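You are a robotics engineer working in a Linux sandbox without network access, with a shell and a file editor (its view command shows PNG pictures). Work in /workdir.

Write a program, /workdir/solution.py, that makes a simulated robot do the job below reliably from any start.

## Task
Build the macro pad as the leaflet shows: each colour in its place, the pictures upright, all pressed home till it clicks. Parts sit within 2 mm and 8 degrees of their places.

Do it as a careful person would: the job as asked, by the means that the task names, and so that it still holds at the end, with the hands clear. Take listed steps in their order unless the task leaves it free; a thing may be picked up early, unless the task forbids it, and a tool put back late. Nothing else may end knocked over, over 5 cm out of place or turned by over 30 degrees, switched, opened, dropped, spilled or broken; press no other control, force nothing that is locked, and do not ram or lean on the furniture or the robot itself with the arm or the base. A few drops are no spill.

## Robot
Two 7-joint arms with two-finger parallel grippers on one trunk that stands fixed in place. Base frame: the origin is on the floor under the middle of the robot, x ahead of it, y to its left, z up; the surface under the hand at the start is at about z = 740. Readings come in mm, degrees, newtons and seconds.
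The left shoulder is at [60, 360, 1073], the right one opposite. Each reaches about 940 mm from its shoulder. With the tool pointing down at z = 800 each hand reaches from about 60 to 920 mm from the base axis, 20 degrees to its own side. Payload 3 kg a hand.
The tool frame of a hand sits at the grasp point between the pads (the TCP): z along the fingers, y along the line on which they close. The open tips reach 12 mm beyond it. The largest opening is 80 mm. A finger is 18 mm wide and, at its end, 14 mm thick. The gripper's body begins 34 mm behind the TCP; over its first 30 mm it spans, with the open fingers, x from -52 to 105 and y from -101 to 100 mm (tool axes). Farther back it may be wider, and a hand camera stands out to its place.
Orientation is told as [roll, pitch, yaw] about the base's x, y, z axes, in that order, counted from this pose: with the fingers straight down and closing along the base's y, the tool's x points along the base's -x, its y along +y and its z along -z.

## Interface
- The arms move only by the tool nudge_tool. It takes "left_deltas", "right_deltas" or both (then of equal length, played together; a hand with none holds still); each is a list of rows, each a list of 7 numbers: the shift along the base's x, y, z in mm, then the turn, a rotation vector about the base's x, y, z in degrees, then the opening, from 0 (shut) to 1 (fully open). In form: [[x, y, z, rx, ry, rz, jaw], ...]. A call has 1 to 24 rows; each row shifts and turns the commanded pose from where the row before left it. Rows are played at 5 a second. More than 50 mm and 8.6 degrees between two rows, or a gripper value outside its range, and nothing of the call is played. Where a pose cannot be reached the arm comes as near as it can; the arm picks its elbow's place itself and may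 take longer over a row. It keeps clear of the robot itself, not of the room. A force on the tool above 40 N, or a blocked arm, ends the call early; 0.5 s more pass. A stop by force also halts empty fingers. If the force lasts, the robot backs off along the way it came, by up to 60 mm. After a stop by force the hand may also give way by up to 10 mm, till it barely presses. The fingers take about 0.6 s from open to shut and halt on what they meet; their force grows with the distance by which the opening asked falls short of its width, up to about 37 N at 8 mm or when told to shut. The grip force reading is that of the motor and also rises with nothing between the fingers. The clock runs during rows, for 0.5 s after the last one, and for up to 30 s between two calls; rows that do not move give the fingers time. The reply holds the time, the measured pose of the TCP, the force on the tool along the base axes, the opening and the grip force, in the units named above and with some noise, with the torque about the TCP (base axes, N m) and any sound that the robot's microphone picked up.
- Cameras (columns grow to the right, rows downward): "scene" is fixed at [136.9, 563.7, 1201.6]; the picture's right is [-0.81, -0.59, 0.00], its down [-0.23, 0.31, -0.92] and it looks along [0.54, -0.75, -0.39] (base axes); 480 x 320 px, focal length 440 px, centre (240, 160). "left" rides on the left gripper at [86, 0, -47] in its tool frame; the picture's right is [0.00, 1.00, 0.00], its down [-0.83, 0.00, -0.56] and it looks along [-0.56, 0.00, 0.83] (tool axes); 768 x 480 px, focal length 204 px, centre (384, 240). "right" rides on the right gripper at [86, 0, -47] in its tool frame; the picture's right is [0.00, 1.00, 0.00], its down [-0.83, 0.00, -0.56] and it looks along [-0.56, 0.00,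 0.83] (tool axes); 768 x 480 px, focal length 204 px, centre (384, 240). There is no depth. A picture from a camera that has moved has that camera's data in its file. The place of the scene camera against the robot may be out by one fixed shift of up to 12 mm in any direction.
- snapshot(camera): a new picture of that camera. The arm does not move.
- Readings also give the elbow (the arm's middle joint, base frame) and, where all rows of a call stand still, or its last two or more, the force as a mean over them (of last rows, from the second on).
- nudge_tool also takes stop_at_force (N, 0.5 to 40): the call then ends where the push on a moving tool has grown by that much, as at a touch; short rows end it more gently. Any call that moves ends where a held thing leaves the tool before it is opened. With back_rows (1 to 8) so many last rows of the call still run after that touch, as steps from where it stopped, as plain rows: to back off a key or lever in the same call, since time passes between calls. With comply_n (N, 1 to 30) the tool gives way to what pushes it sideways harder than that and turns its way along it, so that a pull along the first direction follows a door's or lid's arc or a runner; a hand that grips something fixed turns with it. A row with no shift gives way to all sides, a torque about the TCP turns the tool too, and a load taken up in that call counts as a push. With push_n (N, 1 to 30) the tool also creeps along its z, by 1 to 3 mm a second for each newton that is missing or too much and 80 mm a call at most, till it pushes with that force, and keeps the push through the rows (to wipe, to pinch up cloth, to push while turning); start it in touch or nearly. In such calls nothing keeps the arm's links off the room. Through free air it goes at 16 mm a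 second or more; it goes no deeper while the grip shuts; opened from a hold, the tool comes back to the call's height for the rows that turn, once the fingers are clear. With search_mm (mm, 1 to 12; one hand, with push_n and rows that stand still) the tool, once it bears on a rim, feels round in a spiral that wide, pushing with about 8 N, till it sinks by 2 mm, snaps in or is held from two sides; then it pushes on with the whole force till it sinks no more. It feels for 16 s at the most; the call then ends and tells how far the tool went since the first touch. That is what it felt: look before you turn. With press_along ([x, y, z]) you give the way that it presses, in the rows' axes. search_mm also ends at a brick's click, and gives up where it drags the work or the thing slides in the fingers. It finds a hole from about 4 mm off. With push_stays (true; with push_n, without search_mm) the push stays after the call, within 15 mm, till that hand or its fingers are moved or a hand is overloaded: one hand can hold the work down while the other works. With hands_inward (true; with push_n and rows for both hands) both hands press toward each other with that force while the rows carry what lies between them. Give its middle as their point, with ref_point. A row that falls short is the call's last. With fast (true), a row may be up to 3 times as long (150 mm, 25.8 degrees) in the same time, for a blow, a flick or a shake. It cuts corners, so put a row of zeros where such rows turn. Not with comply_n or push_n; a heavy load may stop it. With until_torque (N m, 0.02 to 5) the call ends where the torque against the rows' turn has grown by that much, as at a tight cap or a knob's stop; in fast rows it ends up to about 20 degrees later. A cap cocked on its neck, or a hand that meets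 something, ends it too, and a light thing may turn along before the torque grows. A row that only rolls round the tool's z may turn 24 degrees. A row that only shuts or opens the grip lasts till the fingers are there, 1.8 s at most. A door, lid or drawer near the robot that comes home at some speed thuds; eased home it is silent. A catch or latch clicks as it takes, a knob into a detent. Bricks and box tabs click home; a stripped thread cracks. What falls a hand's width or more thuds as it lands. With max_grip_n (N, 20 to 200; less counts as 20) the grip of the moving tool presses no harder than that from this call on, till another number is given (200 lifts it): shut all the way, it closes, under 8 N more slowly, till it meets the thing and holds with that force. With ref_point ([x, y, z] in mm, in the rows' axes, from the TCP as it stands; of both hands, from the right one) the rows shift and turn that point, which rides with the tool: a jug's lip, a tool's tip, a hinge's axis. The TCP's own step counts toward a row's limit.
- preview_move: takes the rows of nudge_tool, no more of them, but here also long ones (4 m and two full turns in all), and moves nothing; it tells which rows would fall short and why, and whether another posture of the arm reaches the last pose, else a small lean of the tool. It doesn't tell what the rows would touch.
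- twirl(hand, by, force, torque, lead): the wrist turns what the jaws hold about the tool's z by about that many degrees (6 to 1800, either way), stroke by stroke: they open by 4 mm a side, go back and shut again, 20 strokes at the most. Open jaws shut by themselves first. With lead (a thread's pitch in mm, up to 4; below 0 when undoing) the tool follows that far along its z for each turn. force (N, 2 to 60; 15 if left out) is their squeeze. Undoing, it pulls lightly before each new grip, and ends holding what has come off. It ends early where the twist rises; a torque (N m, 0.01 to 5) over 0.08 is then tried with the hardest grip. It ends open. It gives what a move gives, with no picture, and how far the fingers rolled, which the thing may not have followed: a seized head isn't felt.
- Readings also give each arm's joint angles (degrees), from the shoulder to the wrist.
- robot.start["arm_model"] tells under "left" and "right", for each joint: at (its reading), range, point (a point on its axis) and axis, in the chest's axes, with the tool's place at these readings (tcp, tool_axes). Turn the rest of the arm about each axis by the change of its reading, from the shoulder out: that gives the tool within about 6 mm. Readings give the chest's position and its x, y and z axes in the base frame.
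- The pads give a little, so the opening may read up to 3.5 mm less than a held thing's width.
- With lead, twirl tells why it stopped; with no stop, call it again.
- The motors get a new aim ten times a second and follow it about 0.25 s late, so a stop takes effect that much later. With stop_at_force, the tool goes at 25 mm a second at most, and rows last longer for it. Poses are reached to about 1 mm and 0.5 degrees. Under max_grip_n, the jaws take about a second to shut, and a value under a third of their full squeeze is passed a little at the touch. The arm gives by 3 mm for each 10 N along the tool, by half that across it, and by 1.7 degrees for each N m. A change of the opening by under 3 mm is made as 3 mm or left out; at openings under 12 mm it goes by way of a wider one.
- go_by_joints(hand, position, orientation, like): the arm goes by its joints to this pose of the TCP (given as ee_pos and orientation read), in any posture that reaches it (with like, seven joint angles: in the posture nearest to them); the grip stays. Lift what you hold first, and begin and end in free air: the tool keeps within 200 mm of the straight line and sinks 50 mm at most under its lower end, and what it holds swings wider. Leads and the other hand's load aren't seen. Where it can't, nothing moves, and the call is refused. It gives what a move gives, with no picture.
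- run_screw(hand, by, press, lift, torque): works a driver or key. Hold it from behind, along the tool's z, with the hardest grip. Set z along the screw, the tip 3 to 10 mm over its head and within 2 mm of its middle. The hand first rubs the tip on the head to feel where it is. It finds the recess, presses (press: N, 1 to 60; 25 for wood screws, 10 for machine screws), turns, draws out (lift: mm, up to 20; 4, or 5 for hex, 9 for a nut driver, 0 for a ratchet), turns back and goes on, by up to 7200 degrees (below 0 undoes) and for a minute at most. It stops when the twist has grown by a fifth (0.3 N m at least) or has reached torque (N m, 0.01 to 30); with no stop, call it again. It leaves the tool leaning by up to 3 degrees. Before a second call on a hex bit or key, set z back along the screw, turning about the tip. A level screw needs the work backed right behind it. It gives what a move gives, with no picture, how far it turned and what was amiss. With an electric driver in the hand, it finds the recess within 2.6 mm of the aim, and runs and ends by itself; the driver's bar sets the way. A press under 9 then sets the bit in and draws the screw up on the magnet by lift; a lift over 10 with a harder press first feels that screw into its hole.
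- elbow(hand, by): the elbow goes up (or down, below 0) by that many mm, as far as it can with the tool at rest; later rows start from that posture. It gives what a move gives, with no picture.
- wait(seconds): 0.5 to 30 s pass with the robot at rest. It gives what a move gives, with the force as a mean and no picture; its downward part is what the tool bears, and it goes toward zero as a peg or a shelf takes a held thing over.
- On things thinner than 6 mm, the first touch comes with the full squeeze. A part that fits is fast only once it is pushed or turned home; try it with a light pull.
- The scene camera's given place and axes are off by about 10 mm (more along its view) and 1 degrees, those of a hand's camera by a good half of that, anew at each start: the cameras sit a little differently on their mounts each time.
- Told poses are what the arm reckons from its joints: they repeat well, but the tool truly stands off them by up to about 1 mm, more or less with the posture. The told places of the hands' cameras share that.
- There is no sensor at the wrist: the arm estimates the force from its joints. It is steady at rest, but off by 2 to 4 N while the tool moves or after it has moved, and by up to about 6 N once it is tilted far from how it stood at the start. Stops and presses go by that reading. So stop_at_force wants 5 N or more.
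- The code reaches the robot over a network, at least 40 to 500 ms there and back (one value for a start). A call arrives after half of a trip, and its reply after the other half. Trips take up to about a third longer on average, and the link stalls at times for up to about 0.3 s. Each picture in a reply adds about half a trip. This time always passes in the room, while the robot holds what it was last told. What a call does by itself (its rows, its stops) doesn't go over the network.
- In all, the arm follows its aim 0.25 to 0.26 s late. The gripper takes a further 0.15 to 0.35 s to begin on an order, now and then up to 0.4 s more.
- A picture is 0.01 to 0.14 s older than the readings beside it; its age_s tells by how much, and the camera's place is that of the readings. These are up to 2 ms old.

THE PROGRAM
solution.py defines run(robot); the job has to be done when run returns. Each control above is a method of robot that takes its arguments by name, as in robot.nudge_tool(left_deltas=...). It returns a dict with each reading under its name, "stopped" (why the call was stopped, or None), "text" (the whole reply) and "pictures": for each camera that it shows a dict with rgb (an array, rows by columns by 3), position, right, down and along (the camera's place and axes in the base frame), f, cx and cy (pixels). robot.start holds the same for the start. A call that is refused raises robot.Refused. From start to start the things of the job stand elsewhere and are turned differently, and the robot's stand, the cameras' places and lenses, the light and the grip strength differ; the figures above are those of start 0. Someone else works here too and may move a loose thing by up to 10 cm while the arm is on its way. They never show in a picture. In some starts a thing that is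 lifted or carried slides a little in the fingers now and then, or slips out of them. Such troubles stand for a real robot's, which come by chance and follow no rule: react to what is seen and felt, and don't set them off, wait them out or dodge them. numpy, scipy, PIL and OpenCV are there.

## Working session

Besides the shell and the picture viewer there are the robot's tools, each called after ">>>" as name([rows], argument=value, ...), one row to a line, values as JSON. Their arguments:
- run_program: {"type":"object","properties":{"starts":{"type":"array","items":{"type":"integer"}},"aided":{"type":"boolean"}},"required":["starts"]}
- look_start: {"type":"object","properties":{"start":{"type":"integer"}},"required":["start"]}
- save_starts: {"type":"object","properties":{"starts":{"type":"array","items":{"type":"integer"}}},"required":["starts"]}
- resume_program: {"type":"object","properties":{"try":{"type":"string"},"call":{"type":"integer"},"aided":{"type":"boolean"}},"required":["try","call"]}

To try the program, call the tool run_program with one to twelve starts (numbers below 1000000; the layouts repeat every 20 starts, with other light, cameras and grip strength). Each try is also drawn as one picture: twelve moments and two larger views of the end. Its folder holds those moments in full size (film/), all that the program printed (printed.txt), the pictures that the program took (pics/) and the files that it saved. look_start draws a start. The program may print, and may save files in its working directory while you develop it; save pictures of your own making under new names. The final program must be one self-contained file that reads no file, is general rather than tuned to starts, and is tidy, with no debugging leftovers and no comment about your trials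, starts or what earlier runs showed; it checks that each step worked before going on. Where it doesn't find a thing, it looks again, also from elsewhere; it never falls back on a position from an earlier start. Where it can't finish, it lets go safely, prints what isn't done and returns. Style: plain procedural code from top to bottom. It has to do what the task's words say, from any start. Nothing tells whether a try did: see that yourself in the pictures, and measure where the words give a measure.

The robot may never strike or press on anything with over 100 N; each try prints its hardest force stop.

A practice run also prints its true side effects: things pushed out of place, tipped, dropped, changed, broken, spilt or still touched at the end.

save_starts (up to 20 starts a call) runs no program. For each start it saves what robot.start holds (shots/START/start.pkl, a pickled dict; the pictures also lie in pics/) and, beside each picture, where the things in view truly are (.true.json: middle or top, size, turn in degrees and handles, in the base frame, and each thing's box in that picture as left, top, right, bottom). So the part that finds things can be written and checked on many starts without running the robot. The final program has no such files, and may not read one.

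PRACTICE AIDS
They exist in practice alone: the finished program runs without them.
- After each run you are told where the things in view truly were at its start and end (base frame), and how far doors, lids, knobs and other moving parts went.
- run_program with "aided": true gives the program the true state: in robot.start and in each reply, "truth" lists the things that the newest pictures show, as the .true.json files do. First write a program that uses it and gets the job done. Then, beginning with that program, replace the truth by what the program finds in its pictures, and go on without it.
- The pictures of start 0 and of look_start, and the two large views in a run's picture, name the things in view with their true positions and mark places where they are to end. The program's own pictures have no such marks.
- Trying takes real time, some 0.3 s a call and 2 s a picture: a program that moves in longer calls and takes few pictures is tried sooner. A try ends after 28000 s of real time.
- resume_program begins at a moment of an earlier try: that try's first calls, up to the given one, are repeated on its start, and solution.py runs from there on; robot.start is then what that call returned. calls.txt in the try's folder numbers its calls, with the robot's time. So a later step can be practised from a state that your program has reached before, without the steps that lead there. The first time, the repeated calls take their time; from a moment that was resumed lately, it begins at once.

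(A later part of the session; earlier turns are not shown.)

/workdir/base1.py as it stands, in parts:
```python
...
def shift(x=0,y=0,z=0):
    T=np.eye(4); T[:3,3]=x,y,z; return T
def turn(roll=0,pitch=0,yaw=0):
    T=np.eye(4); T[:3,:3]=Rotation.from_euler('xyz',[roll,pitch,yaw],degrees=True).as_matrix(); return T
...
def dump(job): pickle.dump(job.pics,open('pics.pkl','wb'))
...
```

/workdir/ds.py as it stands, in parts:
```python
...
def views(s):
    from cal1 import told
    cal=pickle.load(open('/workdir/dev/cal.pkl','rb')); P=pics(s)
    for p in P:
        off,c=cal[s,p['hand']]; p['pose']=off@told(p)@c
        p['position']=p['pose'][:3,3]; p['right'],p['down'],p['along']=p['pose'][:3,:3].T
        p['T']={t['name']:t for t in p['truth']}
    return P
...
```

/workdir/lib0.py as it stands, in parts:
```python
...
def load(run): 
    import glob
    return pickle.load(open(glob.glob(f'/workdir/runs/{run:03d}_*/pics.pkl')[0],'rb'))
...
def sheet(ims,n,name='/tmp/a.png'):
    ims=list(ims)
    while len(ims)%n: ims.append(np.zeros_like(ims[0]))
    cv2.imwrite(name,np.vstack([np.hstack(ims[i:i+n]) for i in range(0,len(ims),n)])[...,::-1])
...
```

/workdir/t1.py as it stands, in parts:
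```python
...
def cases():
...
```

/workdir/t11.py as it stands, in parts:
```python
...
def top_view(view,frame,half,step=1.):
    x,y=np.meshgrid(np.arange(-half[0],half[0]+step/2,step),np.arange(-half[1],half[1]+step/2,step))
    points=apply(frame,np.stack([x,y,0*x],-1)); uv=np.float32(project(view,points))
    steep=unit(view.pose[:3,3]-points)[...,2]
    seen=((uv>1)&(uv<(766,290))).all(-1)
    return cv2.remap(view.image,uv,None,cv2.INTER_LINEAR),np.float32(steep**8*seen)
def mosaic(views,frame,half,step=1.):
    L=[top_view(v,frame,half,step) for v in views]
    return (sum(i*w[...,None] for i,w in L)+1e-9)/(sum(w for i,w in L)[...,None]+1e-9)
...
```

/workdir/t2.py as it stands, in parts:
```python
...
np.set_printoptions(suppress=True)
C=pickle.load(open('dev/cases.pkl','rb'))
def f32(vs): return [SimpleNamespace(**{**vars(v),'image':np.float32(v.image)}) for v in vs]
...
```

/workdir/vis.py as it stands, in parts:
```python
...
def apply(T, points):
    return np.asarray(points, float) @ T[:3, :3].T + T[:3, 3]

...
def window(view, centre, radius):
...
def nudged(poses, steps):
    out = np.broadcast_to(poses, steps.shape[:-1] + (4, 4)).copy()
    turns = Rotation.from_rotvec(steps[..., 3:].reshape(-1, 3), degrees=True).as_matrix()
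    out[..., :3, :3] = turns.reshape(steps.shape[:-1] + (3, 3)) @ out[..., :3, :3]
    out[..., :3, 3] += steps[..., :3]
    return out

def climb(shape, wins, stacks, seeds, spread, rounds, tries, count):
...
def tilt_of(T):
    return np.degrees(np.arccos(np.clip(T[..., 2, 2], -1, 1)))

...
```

View /tmp/a.png

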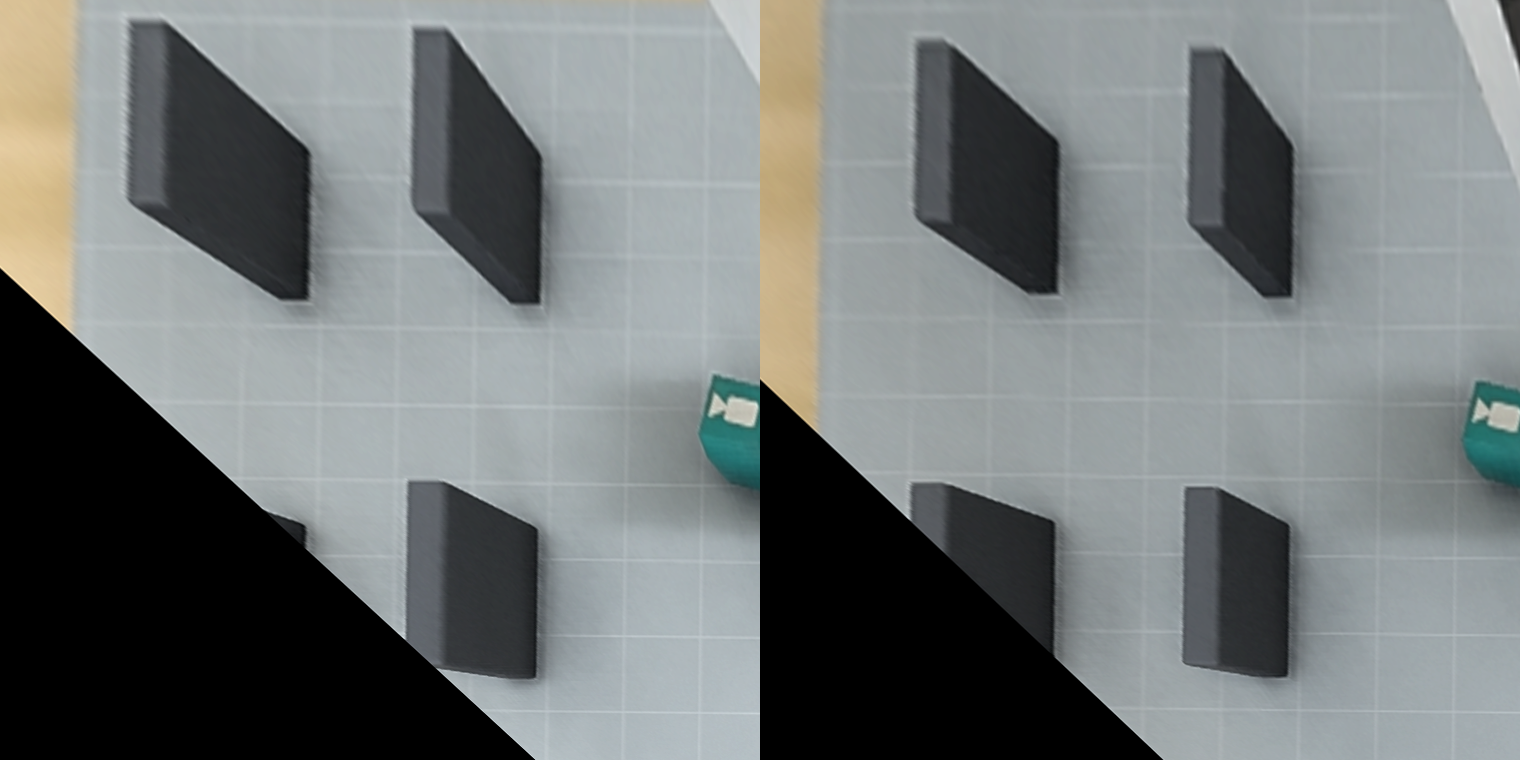

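```bash
cd /workdir && sed -i 's/return pose if fit > .55 else None/return pose if fit > 0 else None/' src/c_fit.py && sh build.sh && time python3 t12.py
```

```text
22,[[0.,5.,0.,0.5],[24.9,0.4,0.,180.],0.54,[-0.,0.6,-0.8,-0.1],1.39,1.39,[-0.,0.5,-0.2,-0.1],1.57,0.9,[0.1,0.6,0.4,-0.1],1.82,0.69],[0.75,0.32,0.58,0.56,0.89],23
23,[[-0.,3.,0.,0.5],[24.5,-1.1,0.,0.],0.72,[-0.7,-0.4,-0.9,-0.],1.14,1.14,[-0.4,-0.4,-0.9,0.],1.33,0.76,[-0.2,-0.6,0.1,0.],1.78,0.69],[0.7,0.32,0.58,0.8,0.91],17
24,[[1.,-5.,0.,-0.5],[25.3,0.6,-0.,180.],0.57,[0.1,0.1,-0.7,0.],1.39,1.39,[0.1,0.1,-0.2,0.],1.41,0.82,[0.2,0.3,0.5,0.1],1.83,0.98],[0.74,0.33,0.54,0.53,0.9],16
25,[[-5.,-3.,0.,-0.5],[24.7,0.4,-0.,0.1],0.69,[-0.7,-0.2,-1.3,-0.],1.2,1.2,[-0.4,-0.5,-0.6,0.],1.46,0.84,[-0.4,-0.3,-0.3,0.],1.75,0.97],[0.85,0.32,0.58,0.58,0.92],23
26,[[1.,2.,0.,0.5],[25.1,0.1,-0.,0.1],0.72,[0.,0.6,-0.8,0.1],1.22,1.22,[-0.3,2.2,0.2,-179.8],0.77,0.91,[-0.2,1.1,0.4,0.1],1.7,0.6],[0.71,0.32,0.53,0.46,0.9],15
27,[[4.,7.,0.,0.],[24.6,-0.8,0.,180.],0.51,[0.,-0.1,-1.1,-0.1],0.86,0.86,[0.,0.1,-1.,-0.],1.43,0.79,[-0.,0.3,-0.1,-0.1],1.72,0.92],[0.89,0.31,0.6,0.59,0.92],17
28,[[-2.,-2.,0.,0.],[25.7,0.4,-0.,180.],0.64,[0.5,-0.5,-0.4,-0.],1.36,1.36,[1.,-0.5,-0.6,-0.1],1.38,0.81,[0.9,-0.3,0.5,-0.],1.76,0.94],[0.87,0.32,0.59,0.54,0.88],17
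29,[[-1.,-10.,0.,0.5],[25.5,-0.2,0.,-179.9],0.57,[0.4,0.7,-0.9,0.],1.15,1.15,[0.7,0.9,-0.9,0.],1.21,0.7,[0.5,1.,0.1,0.],1.61,0.58],[0.78,0.31,0.5,0.76,0.93],16
30,[[3.,2.,0.,0.],[25.2,1.4,-0.,0.2],0.74,[-0.2,0.3,-0.4,0.],1.33,1.33,[0.4,0.5,-0.8,-0.2],1.31,0.74,[0.,0.3,0.2,0.],1.71,0.63],[0.79,0.34,0.66,0.78,0.91],17
31,[[-1.,6.,0.,1.],[25.1,0.4,-0.,-179.9],0.66,[-0.5,0.4,-1.,-0.],1.44,1.44,[-0.6,0.2,-0.7,0.1],1.53,0.89,[-0.6,0.6,-0.1,0.1],1.87,0.7],[0.7,0.32,0.52,0.58,0.92],15
32,[[-15.,-5.,0.,0.5],[24.8,1.9,-0.,0.],0.66,[-0.1,-0.7,-0.9,-0.1],1.4,1.4,[0.1,-0.4,-0.8,-0.1],1.32,0.72,[0.1,-0.4,0.5,-0.1],1.87,0.83],[0.72,0.34,0.61,0.75,0.91],16
33,[[-2.,2.,0.,0.5],[25.1,0.2,-0.,0.1],0.67,[-0.6,-0.,-1.3,-0.],1.37,1.37,[-0.4,-0.1,-0.6,-0.1],1.53,0.88,[-0.4,-0.2,-0.1,-0.],1.84,0.66],[0.71,0.31,0.51,0.54,0.92],18
34,[[9.,3.,0.,0.5],[24.8,1.,-0.,0.1],0.61,[-0.,-0.2,-0.5,0.],1.51,1.51,[0.2,-0.1,-0.2,-0.],1.51,0.83,[0.2,-0.1,0.3,0.1],1.92,-0.03],[0.74,0.32,0.56,0.72,0.91],16
35,[[0.,1.,0.,0.],[25.3,0.1,0.,180.],0.6,[0.1,-0.4,-1.,-0.1],1.35,1.35,[0.4,-0.2,-0.9,-0.1],1.4,0.78,[0.5,0.,0.1,-0.1],1.83,0.66],[0.86,0.32,0.59,0.51,0.89],16
36,[[-1.,-1.,0.,1.],[24.6,0.5,-0.,0.1],0.66,[-0.7,0.5,-1.6,-0.1],1.41,1.42,[-0.7,0.3,-1.,-0.],1.32,0.72,[-0.8,0.3,-0.4,-0.1],1.8,0.7],[0.73,0.34,0.58,0.77,0.91],16
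37,[[1.,-4.,0.,0.5],[24.6,0.,0.,0.1],0.71,[-0.4,-0.1,-1.1,-0.],1.05,1.05,[-0.3,0.2,-1.1,-0.],1.21,0.69,[-0.4,0.3,0.1,-0.],1.57,1.56],[0.77,0.3,0.57,0.6,0.91],16
38,[[1.,-4.,0.,-0.5],[24.7,0.2,-0.,180.],0.61,[-0.3,0.1,-0.8,-0.],1.27,1.27,[0.1,0.5,-0.8,-0.1],1.34,0.74,[-0.,0.4,0.2,0.],1.76,0.95],[0.79,0.32,0.61,0.68,0.92],16
39,[[-3.,3.,0.,-0.5],[24.9,-0.,-0.,-179.8],0.51,[-0.6,0.2,-1.5,0.1],1.34,1.34,[-0.3,0.5,-1.4,-0.1],1.27,0.72,[-0.3,0.2,-0.6,0.1],1.74,1.73],[0.87,0.31,0.56,0.69,0.89],16
40,[[-5.,8.,0.,-0.5],[24.9,0.4,0.,180.],0.59,[0.2,0.4,-0.8,-0.1],1.19,1.19,[0.,0.3,-0.5,-0.],1.48,0.84,[0.,0.6,0.2,-0.],1.74,1.74],[0.81,0.32,0.55,0.58,0.91],15
41,[[-4.,3.,0.,1.],[24.6,-0.5,-0.,179.9],0.6,[-0.5,-0.4,-0.8,-0.],1.07,1.07,[-0.2,-0.1,-1.,-0.1],1.29,0.72,[-0.2,-0.1,0.2,0.],1.65,0.58],[0.7,0.32,0.48,0.6,0.92],15
[[-0.2   0.05 -0.93 -0.02]
 [-0.03  0.2  -0.7  -9.03]
 [-0.05  0.2   0.11  0.  ]] [[ 0.36  0.4   0.32  0.06]
 [ 0.42  0.59  0.37 39.18]
 [ 0.39  0.44  0.3   0.07]]
real	3m3.884s
user	4m43.377s
sys	0m11.712s
```

```bash
cd /workdir && python3 - <<'E'
s=open('src/c_fit.py').read()
i=s.index('def fit_flat'); j=s.index('def flash_vote')
s=s[:i]+'''def fit_flat(thing, views, guesses):
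    """Pose of a flat thing within some mm of one of the guesses, and the mean strength of its edges there."""
    radius = norm(thing.shape.corners, axis=1).max()
    wins = [window(view, guesses[0][:3, 3], 1.2 * radius) for view in views]
    spread = np.array([1, 1, 1, 0, 0, 75 / radius])
    seeds = np.concatenate([nudged(guess, rng.normal(size=(6, 6)) * spread * 1.5) for guess in guesses])
    for blur, keep in ((1.5, 12), (.6, 12), (0, 3)):
        stacks = layers_for(thing, wins, blur)
        seeds, merit = climb(thing.shape, stacks, seeds[:keep], spread * (blur + .25), 10, 24)
    evenly = [(win, np.ones_like(stack)) for win, stack in stacks]
    return seeds[0], merit[0] / max(merits(thing.shape, evenly, seeds[:1], seeds[:1, None], 1600)[0, 0], 1)


'''+s[j:]
i=s.index('def spot_flat')
s=s[:i]+'''def spot_flat(views, kind, around, half):
    """Rough pose of a flat thing that lies any way round near a point, and the correlation there."""
    step, ground = (4, 'wood') if kind == 'mat' else (2, 'grey')
    template = sketch(kind, ground, step)
    pose, _ = match_from_above(views, template, shift(*around), half, step, range(0, 360, 6))
    return match_from_above(views, sketch(kind, ground, step / 2), pose, (max(template.shape) / 2 + 8) * step,
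                            step / 2, np.arange(-4, 4.1, .5))


def find_flat(thing, views, around, half):
    pose, _ = spot_flat(views, thing.kind, around, half)
    return fit_flat(thing, views, [pose, pose @ turn(yaw=180)])


def find_leaflet(views, mat):
    """Frame on the leaflet's lower edge, y pointing away from the robot: where wood gives way to paper."""
    best, strongest = None, -np.inf
    for heading in range(-110, -69):
        frame = shift(mat[0, 3] + 215, mat[1, 3], TABLE) @ turn(yaw=heading)
        image = np.log(mosaic(views, frame, (330, 84), 2) + .1)
        warmth = image[..., 0] - image[..., 2]
        wood = np.percentile(warmth, 75)
        paper = np.clip((wood - warmth) / .25, 0, 1) * (warmth > wood - .6)
        rise = cv2.blur(paper[6:] - paper[:-6], (151, 3), borderType=cv2.BORDER_CONSTANT)
        row, column = np.unravel_index(rise.argmax(), rise.shape)
        if rise.max() > strongest:
            best, strongest = frame @ shift(2 * column - 330, 2 * row - 78), rise.max()
    return best if strongest > .3 else shift(mat[0, 3] + 170, mat[1, 3], TABLE) @ turn(yaw=-90)


def find_spots(views, mat, half=(400, 240)):
    """Small patches that differ from their surroundings in all four directions, with their contrast."""
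    frame = mat @ shift(z=5)
    total, weights = 0, 1e-4
    for view in views:
        image, weight = top_view(view, frame, half, 2)
        image = cv2.GaussianBlur(np.log(image + .15), (0, 0), .6)
        contrast = np.min([np.median([norm(image - np.roll(image, way * n, axis), axis=2) for n in (10, 14, 18)], 0)
                           for way in (1, -1) for axis in (0, 1)], 0)
        total, weights = total + weight * contrast.clip(0, .6), weights + weight
    contrast = gaussian_filter(total / weights, 2.2)[10:-10, 10:-10]
    rows, columns = np.nonzero((contrast == maximum_filter(contrast, 13)) & (contrast > .06))
    points = np.c_[2 * columns + 20 - half[0], 2 * rows + 20 - half[1], 0 * rows]
    return apply(frame, points), contrast[rows, columns]


'''
open('src/c_fit.py','w').write(s)
E
sh build.sh; cat > t13.py <<'E'
from t12 import *
from lib0 import sheet
def one(s):
    P=ds.views(s); V=[mk(p,s) for p in P if p['tag']=='survey']; Tr={}
    for p in P:
        if p['tag']=='survey':
            for n,t in p['T'].items(): Tr[n]=t
    b=P[0]['T']['macro pad base']['centre']; M=shift(b[0]+25,b[1],748)@turn(yaw=-90)
    t0=time.time(); S,c=find_spots(V,M); dt=time.time()-t0
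    parts={n:np.array(t['centre']) for n,t in Tr.items() if n.split()[-1] in('switch','keycap','knob')}
    d=np.array([[norm((p-q)[:2]) for q in S] for p in parts.values()]); hit=d.argmin(1)
    L=apply(inv(M),S); kit=np.zeros(len(S),bool)
    for x,y,hx,hy in((0,-25,76,35),(-195,-52,70,29),(-195,46,70,29)): kit|=(abs(L[:,0]-x)<hx+3)&(abs(L[:,1]-y)<hy+3)
    false=[(round(float(c[i]),2),L[i,:2].round().astype(int).tolist()) for i in np.argsort(-c) if i not in hit and not kit[i]]
    w=c[hit].argmin()
    return s,len(parts),'maxd',round(d.min(1).max()),'weak',list(parts)[w],round(float(c[hit][w]),2),'false',len(false),false[:3],round(dt,1)
if __name__=='__main__':
    from multiprocessing import Pool
    with Pool(2) as p:
        for r in p.map(one,range(22,42)): print(*r)
E
python3 t13.py
```

```text
22 13 maxd 11 weak white switch 0.26 false 42 [(0.42, [-374, 160]), (0.21, [290, -94]), (0.21, [264, 30])] 0.5
23 13 maxd 8 weak white switch 0.28 false 36 [(0.38, [-368, 168]), (0.38, [-380, 148]), (0.23, [-196, 192])] 0.5
24 13 maxd 8 weak white bell keycap 0.29 false 39 [(0.41, [-372, 164]), (0.25, [24, 174]), (0.23, [88, 162])] 0.5
25 13 maxd 18 weak red switch 0.1 false 50 [(0.55, [120, -124]), (0.4, [-370, 164]), (0.3, [-80, -12])] 0.5
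26 13 maxd 12 weak white bell keycap 0.34 false 25 [(0.41, [-370, 166]), (0.2, [62, 16]), (0.17, [130, 22])] 0.4
27 13 maxd 7 weak white switch 0.24 false 59 [(0.44, [-372, 162]), (0.21, [288, -94]), (0.2, [286, 96])] 0.4
28 13 maxd 25 weak black flash keycap 0.07 false 33 [(0.52, [184, -66]), (0.41, [-370, 166]), (0.18, [60, 16])] 0.7
29 13 maxd 13 weak white bell keycap 0.34 false 51 [(0.51, [126, 18]), (0.36, [-376, 158]), (0.22, [270, -112])] 0.4
30 13 maxd 12 weak orange play keycap 0.24 false 49 [(0.44, [-372, 166]), (0.37, [76, -120]), (0.21, [4, 190])] 0.5
31 13 maxd 30 weak white switch 0.31 false 37 [(0.42, [-374, 160]), (0.3, [30, -118]), (0.29, [58, -94])] 0.4
32 13 maxd 13 weak white switch 0.25 false 53 [(0.45, [-370, 170]), (0.23, [100, 166]), (0.21, [0, 182])] 0.5
33 13 maxd 8 weak pink heart keycap 0.32 false 35 [(0.41, [-370, 162]), (0.29, [6, 184]), (0.29, [184, 2])] 0.4
34 13 maxd 8 weak white switch 0.32 false 42 [(0.39, [-376, 158]), (0.21, [64, 14]), (0.2, [-76, 16])] 0.6
35 13 maxd 9 weak white switch 0.25 false 39 [(0.4, [-372, 162]), (0.2, [66, 180]), (0.18, [104, 178])] 0.4
36 13 maxd 14 weak white switch 0.33 false 34 [(0.39, [-378, 152]), (0.22, [92, 16]), (0.19, [-102, 16])] 0.5
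37 13 maxd 8 weak white bell keycap 0.26 false 58 [(0.42, [-370, 164]), (0.36, [-178, 140]), (0.25, [-46, 188])] 0.5
38 13 maxd 9 weak white switch 0.26 false 38 [(0.39, [-374, 160]), (0.28, [-120, 178]), (0.24, [-210, 160])] 0.4
39 13 maxd 7 weak white switch 0.25 false 34 [(0.41, [-372, 162]), (0.21, [-54, -114]), (0.2, [-76, 16])] 0.4
40 13 maxd 6 weak white bell keycap 0.35 false 39 [(0.41, [-374, 160]), (0.18, [208, 170]), (0.18, [170, 172])] 0.4
41 13 maxd 13 weak white switch 0.26 false 29 [(0.41, [-372, 160]), (0.33, [96, 14]), (0.24, [98, 160])] 0.5
```

```bash
cd /workdir && cat > t14.py <<'E'
from t12 import *
from lib0 import sheet
ims=[]
for s in(36,41,29,32):
    P=ds.views(s); V=[mk(p,s) for p in P if p['tag']=='survey']
    b=P[0]['T']['macro pad base']['centre']; M=shift(b[0]+25,b[1],748)@turn(yaw=-90)
    S,c=find_spots(V,M); im=np.clip(mosaic(V,M@shift(z=5),(390,210))*140,0,255).astype(np.uint8)
    for p,k in zip(apply(inv(M),S),c):
        if k>.15: cv2.circle(im,(int(p[0]+390),int(p[1]+210)),int(k*30),(255,0,255))
    ims.append(im[::-1])
sheet(ims,2)
E
python3 t14.py
```

```text
(no output)
```

View /tmp/a.png

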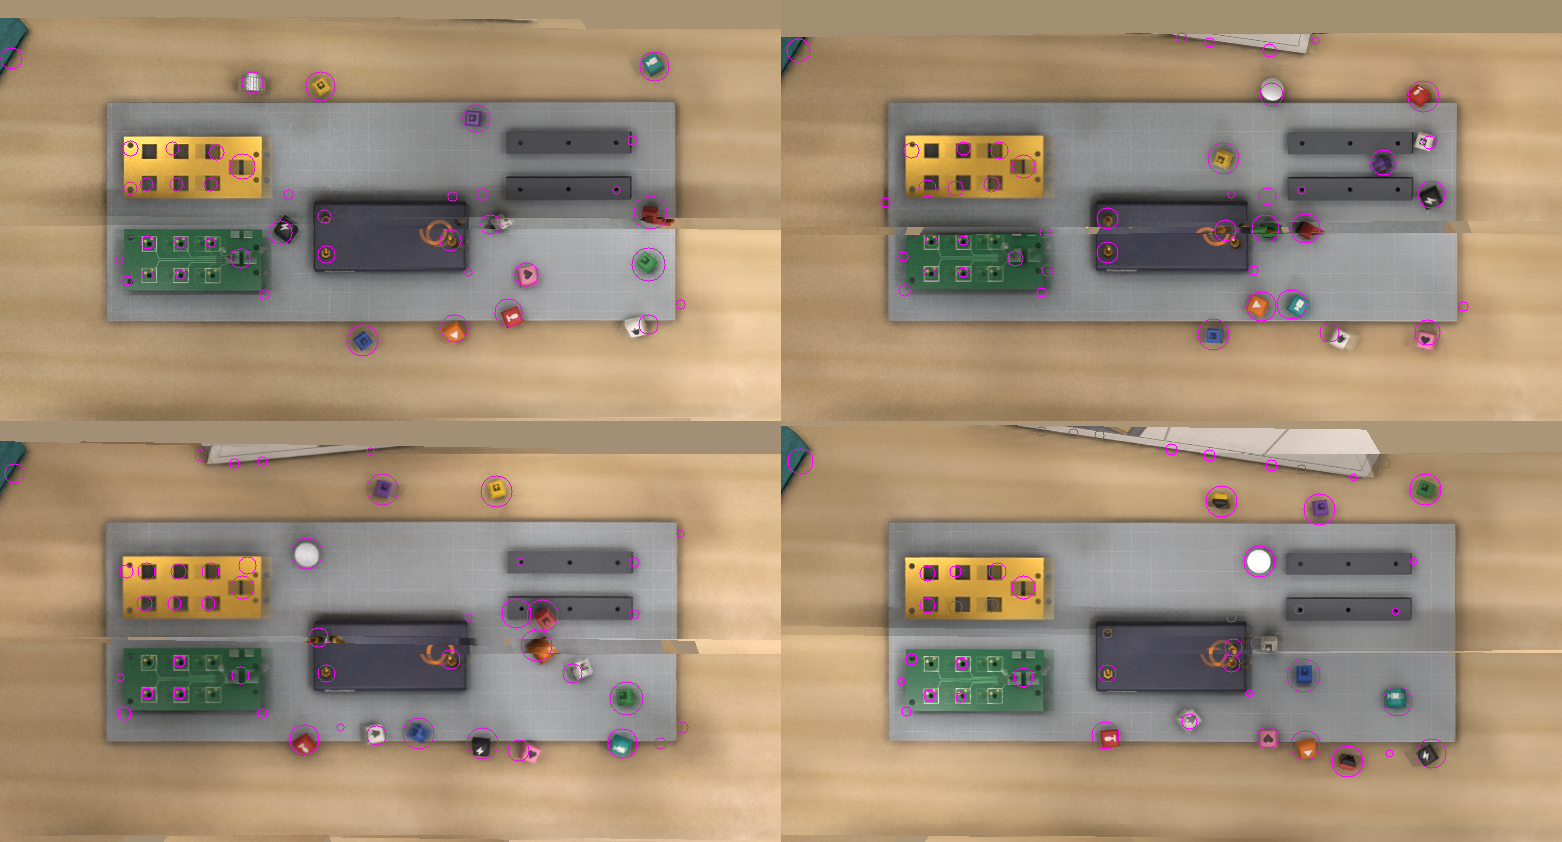

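```bash
cd /workdir && sed -i 's/steps = np.arange(-12, 13)/steps = np.arange(-16, 17)/' src/c_fit.py && sh build.sh && cat > t15.py <<'E'
from t12 import *
C=pickle.load(open('dev/cases.pkl','rb'))
parts=list_parts()[2:]
def one(i):
    s,n,t,vs=C[i]; vs=[SimpleNamespace(**{**vars(v),'image':np.float32(v.image)}) for v in vs[:2]]
    c=np.array(t['centre']); near=c+np.random.default_rng(i).uniform(-9,9,3); near[2]=753
    wins=[window(v,near,38) for v in vs]
    col={k:blob_centres(wins,k,near)[1] for k in {p.colour for p in parts}}
    top=sorted(col,key=col.get)[::-1]
    true=[p for p in parts if p.name==n][0]
    M={p.name:fit_part(p,wins,near) for p in parts if p.colour in top[:3] or p is true}
    return i,top.index(true.colour),col,M
if __name__=='__main__':
    from multiprocessing import Pool
    with Pool(2) as p: R=p.map(one,range(len(C)))
    pickle.dump(R,open('dev/ident.pkl','wb'))
    D={}
    for i,rank,col,M in R:
        s,n,t,vs=C[i]; e=norm(M[n][0][:3,3]-t['centre']); rival=max((k for k in M if k!=n),key=lambda k:M[k][1]); tc=[p for p in parts if p.name==n][0].colour
        D.setdefault(n,[]).append((rank,col[tc]/max(col.values()),M[n][1],M[n][1]-M[rival][1],M[rival][1]))
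        if e>2.2 or abs(tilt_of(M[n][0])-t['tilt'])>6 or M[rival][1]>M[n][1]-30: print(i,s,n,t['tilt'],'err',e.round(1),tilt_of(M[n][0]).round(),round(M[n][1]),rival,round(M[rival][1]),(M[rival][0][:3,3]-t['centre']).round())
    for n,d in D.items(): d=np.array(d); print(n,'rank',d[:,0].max(),'ratio',d[:,1].min().round(2),'merit',d[:,2].min().round(),'margin',d[:,3].min().round(),'rival',d[:,4].max().round())
E
time python3 t15.py
```

```text
6 22 blue switch 74 err 1.4 74.0 547 black flash keycap 640 [-32. -34.  -4.]
64 27 black flash keycap 0 err 1.2 0.0 733 white bell keycap 730 [-15. -33.   1.]
82 28 black flash keycap 0 err 3.8 180.0 196 volume knob 105 [ 2. -1. -1.]
106 30 orange play keycap 0 err 1.5 0.0 639 black flash keycap 818 [36. -1.  9.]
149 33 green switch 0 err 1.2 0.0 618 red microphone keycap 782 [-37.  -9.  -4.]
235 40 blue switch 0 err 0.4 0.0 477 green switch 540 [-22. -38.  -2.]
238 40 red switch 0 err 0.6 0.0 626 black flash keycap 753 [ 2. 38. -4.]
yellow switch rank 1.0 ratio 0.49 merit 328.0 margin 39.0 rival 363.0
pink heart keycap rank 0.0 ratio 1.0 merit 523.0 margin 40.0 rival 648.0
white switch rank 1.0 ratio 0.47 merit 591.0 margin 35.0 rival 623.0
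orange play keycap rank 0.0 ratio 1.0 merit 448.0 margin -179.0 rival 818.0
red switch rank 2.0 ratio 0.42 merit 381.0 margin -127.0 rival 753.0
purple switch rank 1.0 ratio 0.92 merit 469.0 margin 45.0 rival 518.0
blue switch rank 1.0 ratio 0.79 merit 360.0 margin -93.0 rival 640.0
black flash keycap rank 0.0 ratio 1.0 merit 196.0 margin 3.0 rival 730.0
white bell keycap rank 0.0 ratio 1.0 merit 613.0 margin 147.0 rival 557.0
green switch rank 1.0 ratio 0.24 merit 386.0 margin -164.0 rival 782.0
red microphone keycap rank 0.0 ratio 1.0 merit 519.0 margin 113.0 rival 592.0
teal camera keycap rank 0.0 ratio 1.0 merit 576.0 margin 205.0 rival 528.0
volume knob rank 0.0 ratio 1.0 merit 403.0 margin 130.0 rival 438.0
real	8m48.934s
user	14m55.988s
sys	1m1.323s
```

```bash
cd /workdir && python3 - <<'E'
from t12 import *
C=pickle.load(open('dev/cases.pkl','rb')); R=pickle.load(open('dev/ident.pkl','rb'))
D={};Wr={}
for i,rank,col,M in R:
    s,n,t,vs=C[i]
    if i==82: continue
    for k,(T,m) in M.items():
        if k!=n and norm((T[:3,3]-t['centre'])[:2])<22: D.setdefault((n,k),[]).append((m,M[n][1]-m))
for (n,k),d in sorted(D.items()):
    d=np.array(d)
    if d[:,0].max()>220: print(n,'<-',k,len(d),'max merit',d[:,0].max().round(),'min margin',d[:,1].min().round())
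E
```

```text
black flash keycap <- volume knob 14 max merit 323.0 min margin 429.0
black flash keycap <- white switch 18 max merit 426.0 min margin 300.0
blue switch <- volume knob 5 max merit 356.0 min margin 120.0
green switch <- black flash keycap 8 max merit 220.0 min margin 303.0
green switch <- white switch 7 max merit 225.0 min margin 267.0
orange play keycap <- volume knob 6 max merit 250.0 min margin 234.0
pink heart keycap <- white bell keycap 3 max merit 400.0 min margin 190.0
purple switch <- black flash keycap 5 max merit 330.0 min margin 143.0
purple switch <- volume knob 10 max merit 279.0 min margin 241.0
purple switch <- white bell keycap 4 max merit 417.0 min margin 137.0
red microphone keycap <- red switch 20 max merit 381.0 min margin 309.0
red microphone keycap <- volume knob 11 max merit 340.0 min margin 434.0
red switch <- red microphone keycap 19 max merit 373.0 min margin 167.0
teal camera keycap <- volume knob 11 max merit 312.0 min margin 360.0
volume knob <- white bell keycap 12 max merit 426.0 min margin 130.0
volume knob <- white switch 9 max merit 287.0 min margin 261.0
white bell keycap <- volume knob 20 max merit 549.0 min margin 185.0
white bell keycap <- white switch 20 max merit 549.0 min margin 154.0
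white switch <- volume knob 20 max merit 388.0 min margin 252.0
white switch <- white bell keycap 20 max merit 497.0 min margin 200.0
yellow switch <- black flash keycap 8 max merit 307.0 min margin 212.0
yellow switch <- volume knob 6 max merit 236.0 min margin 210.0
```

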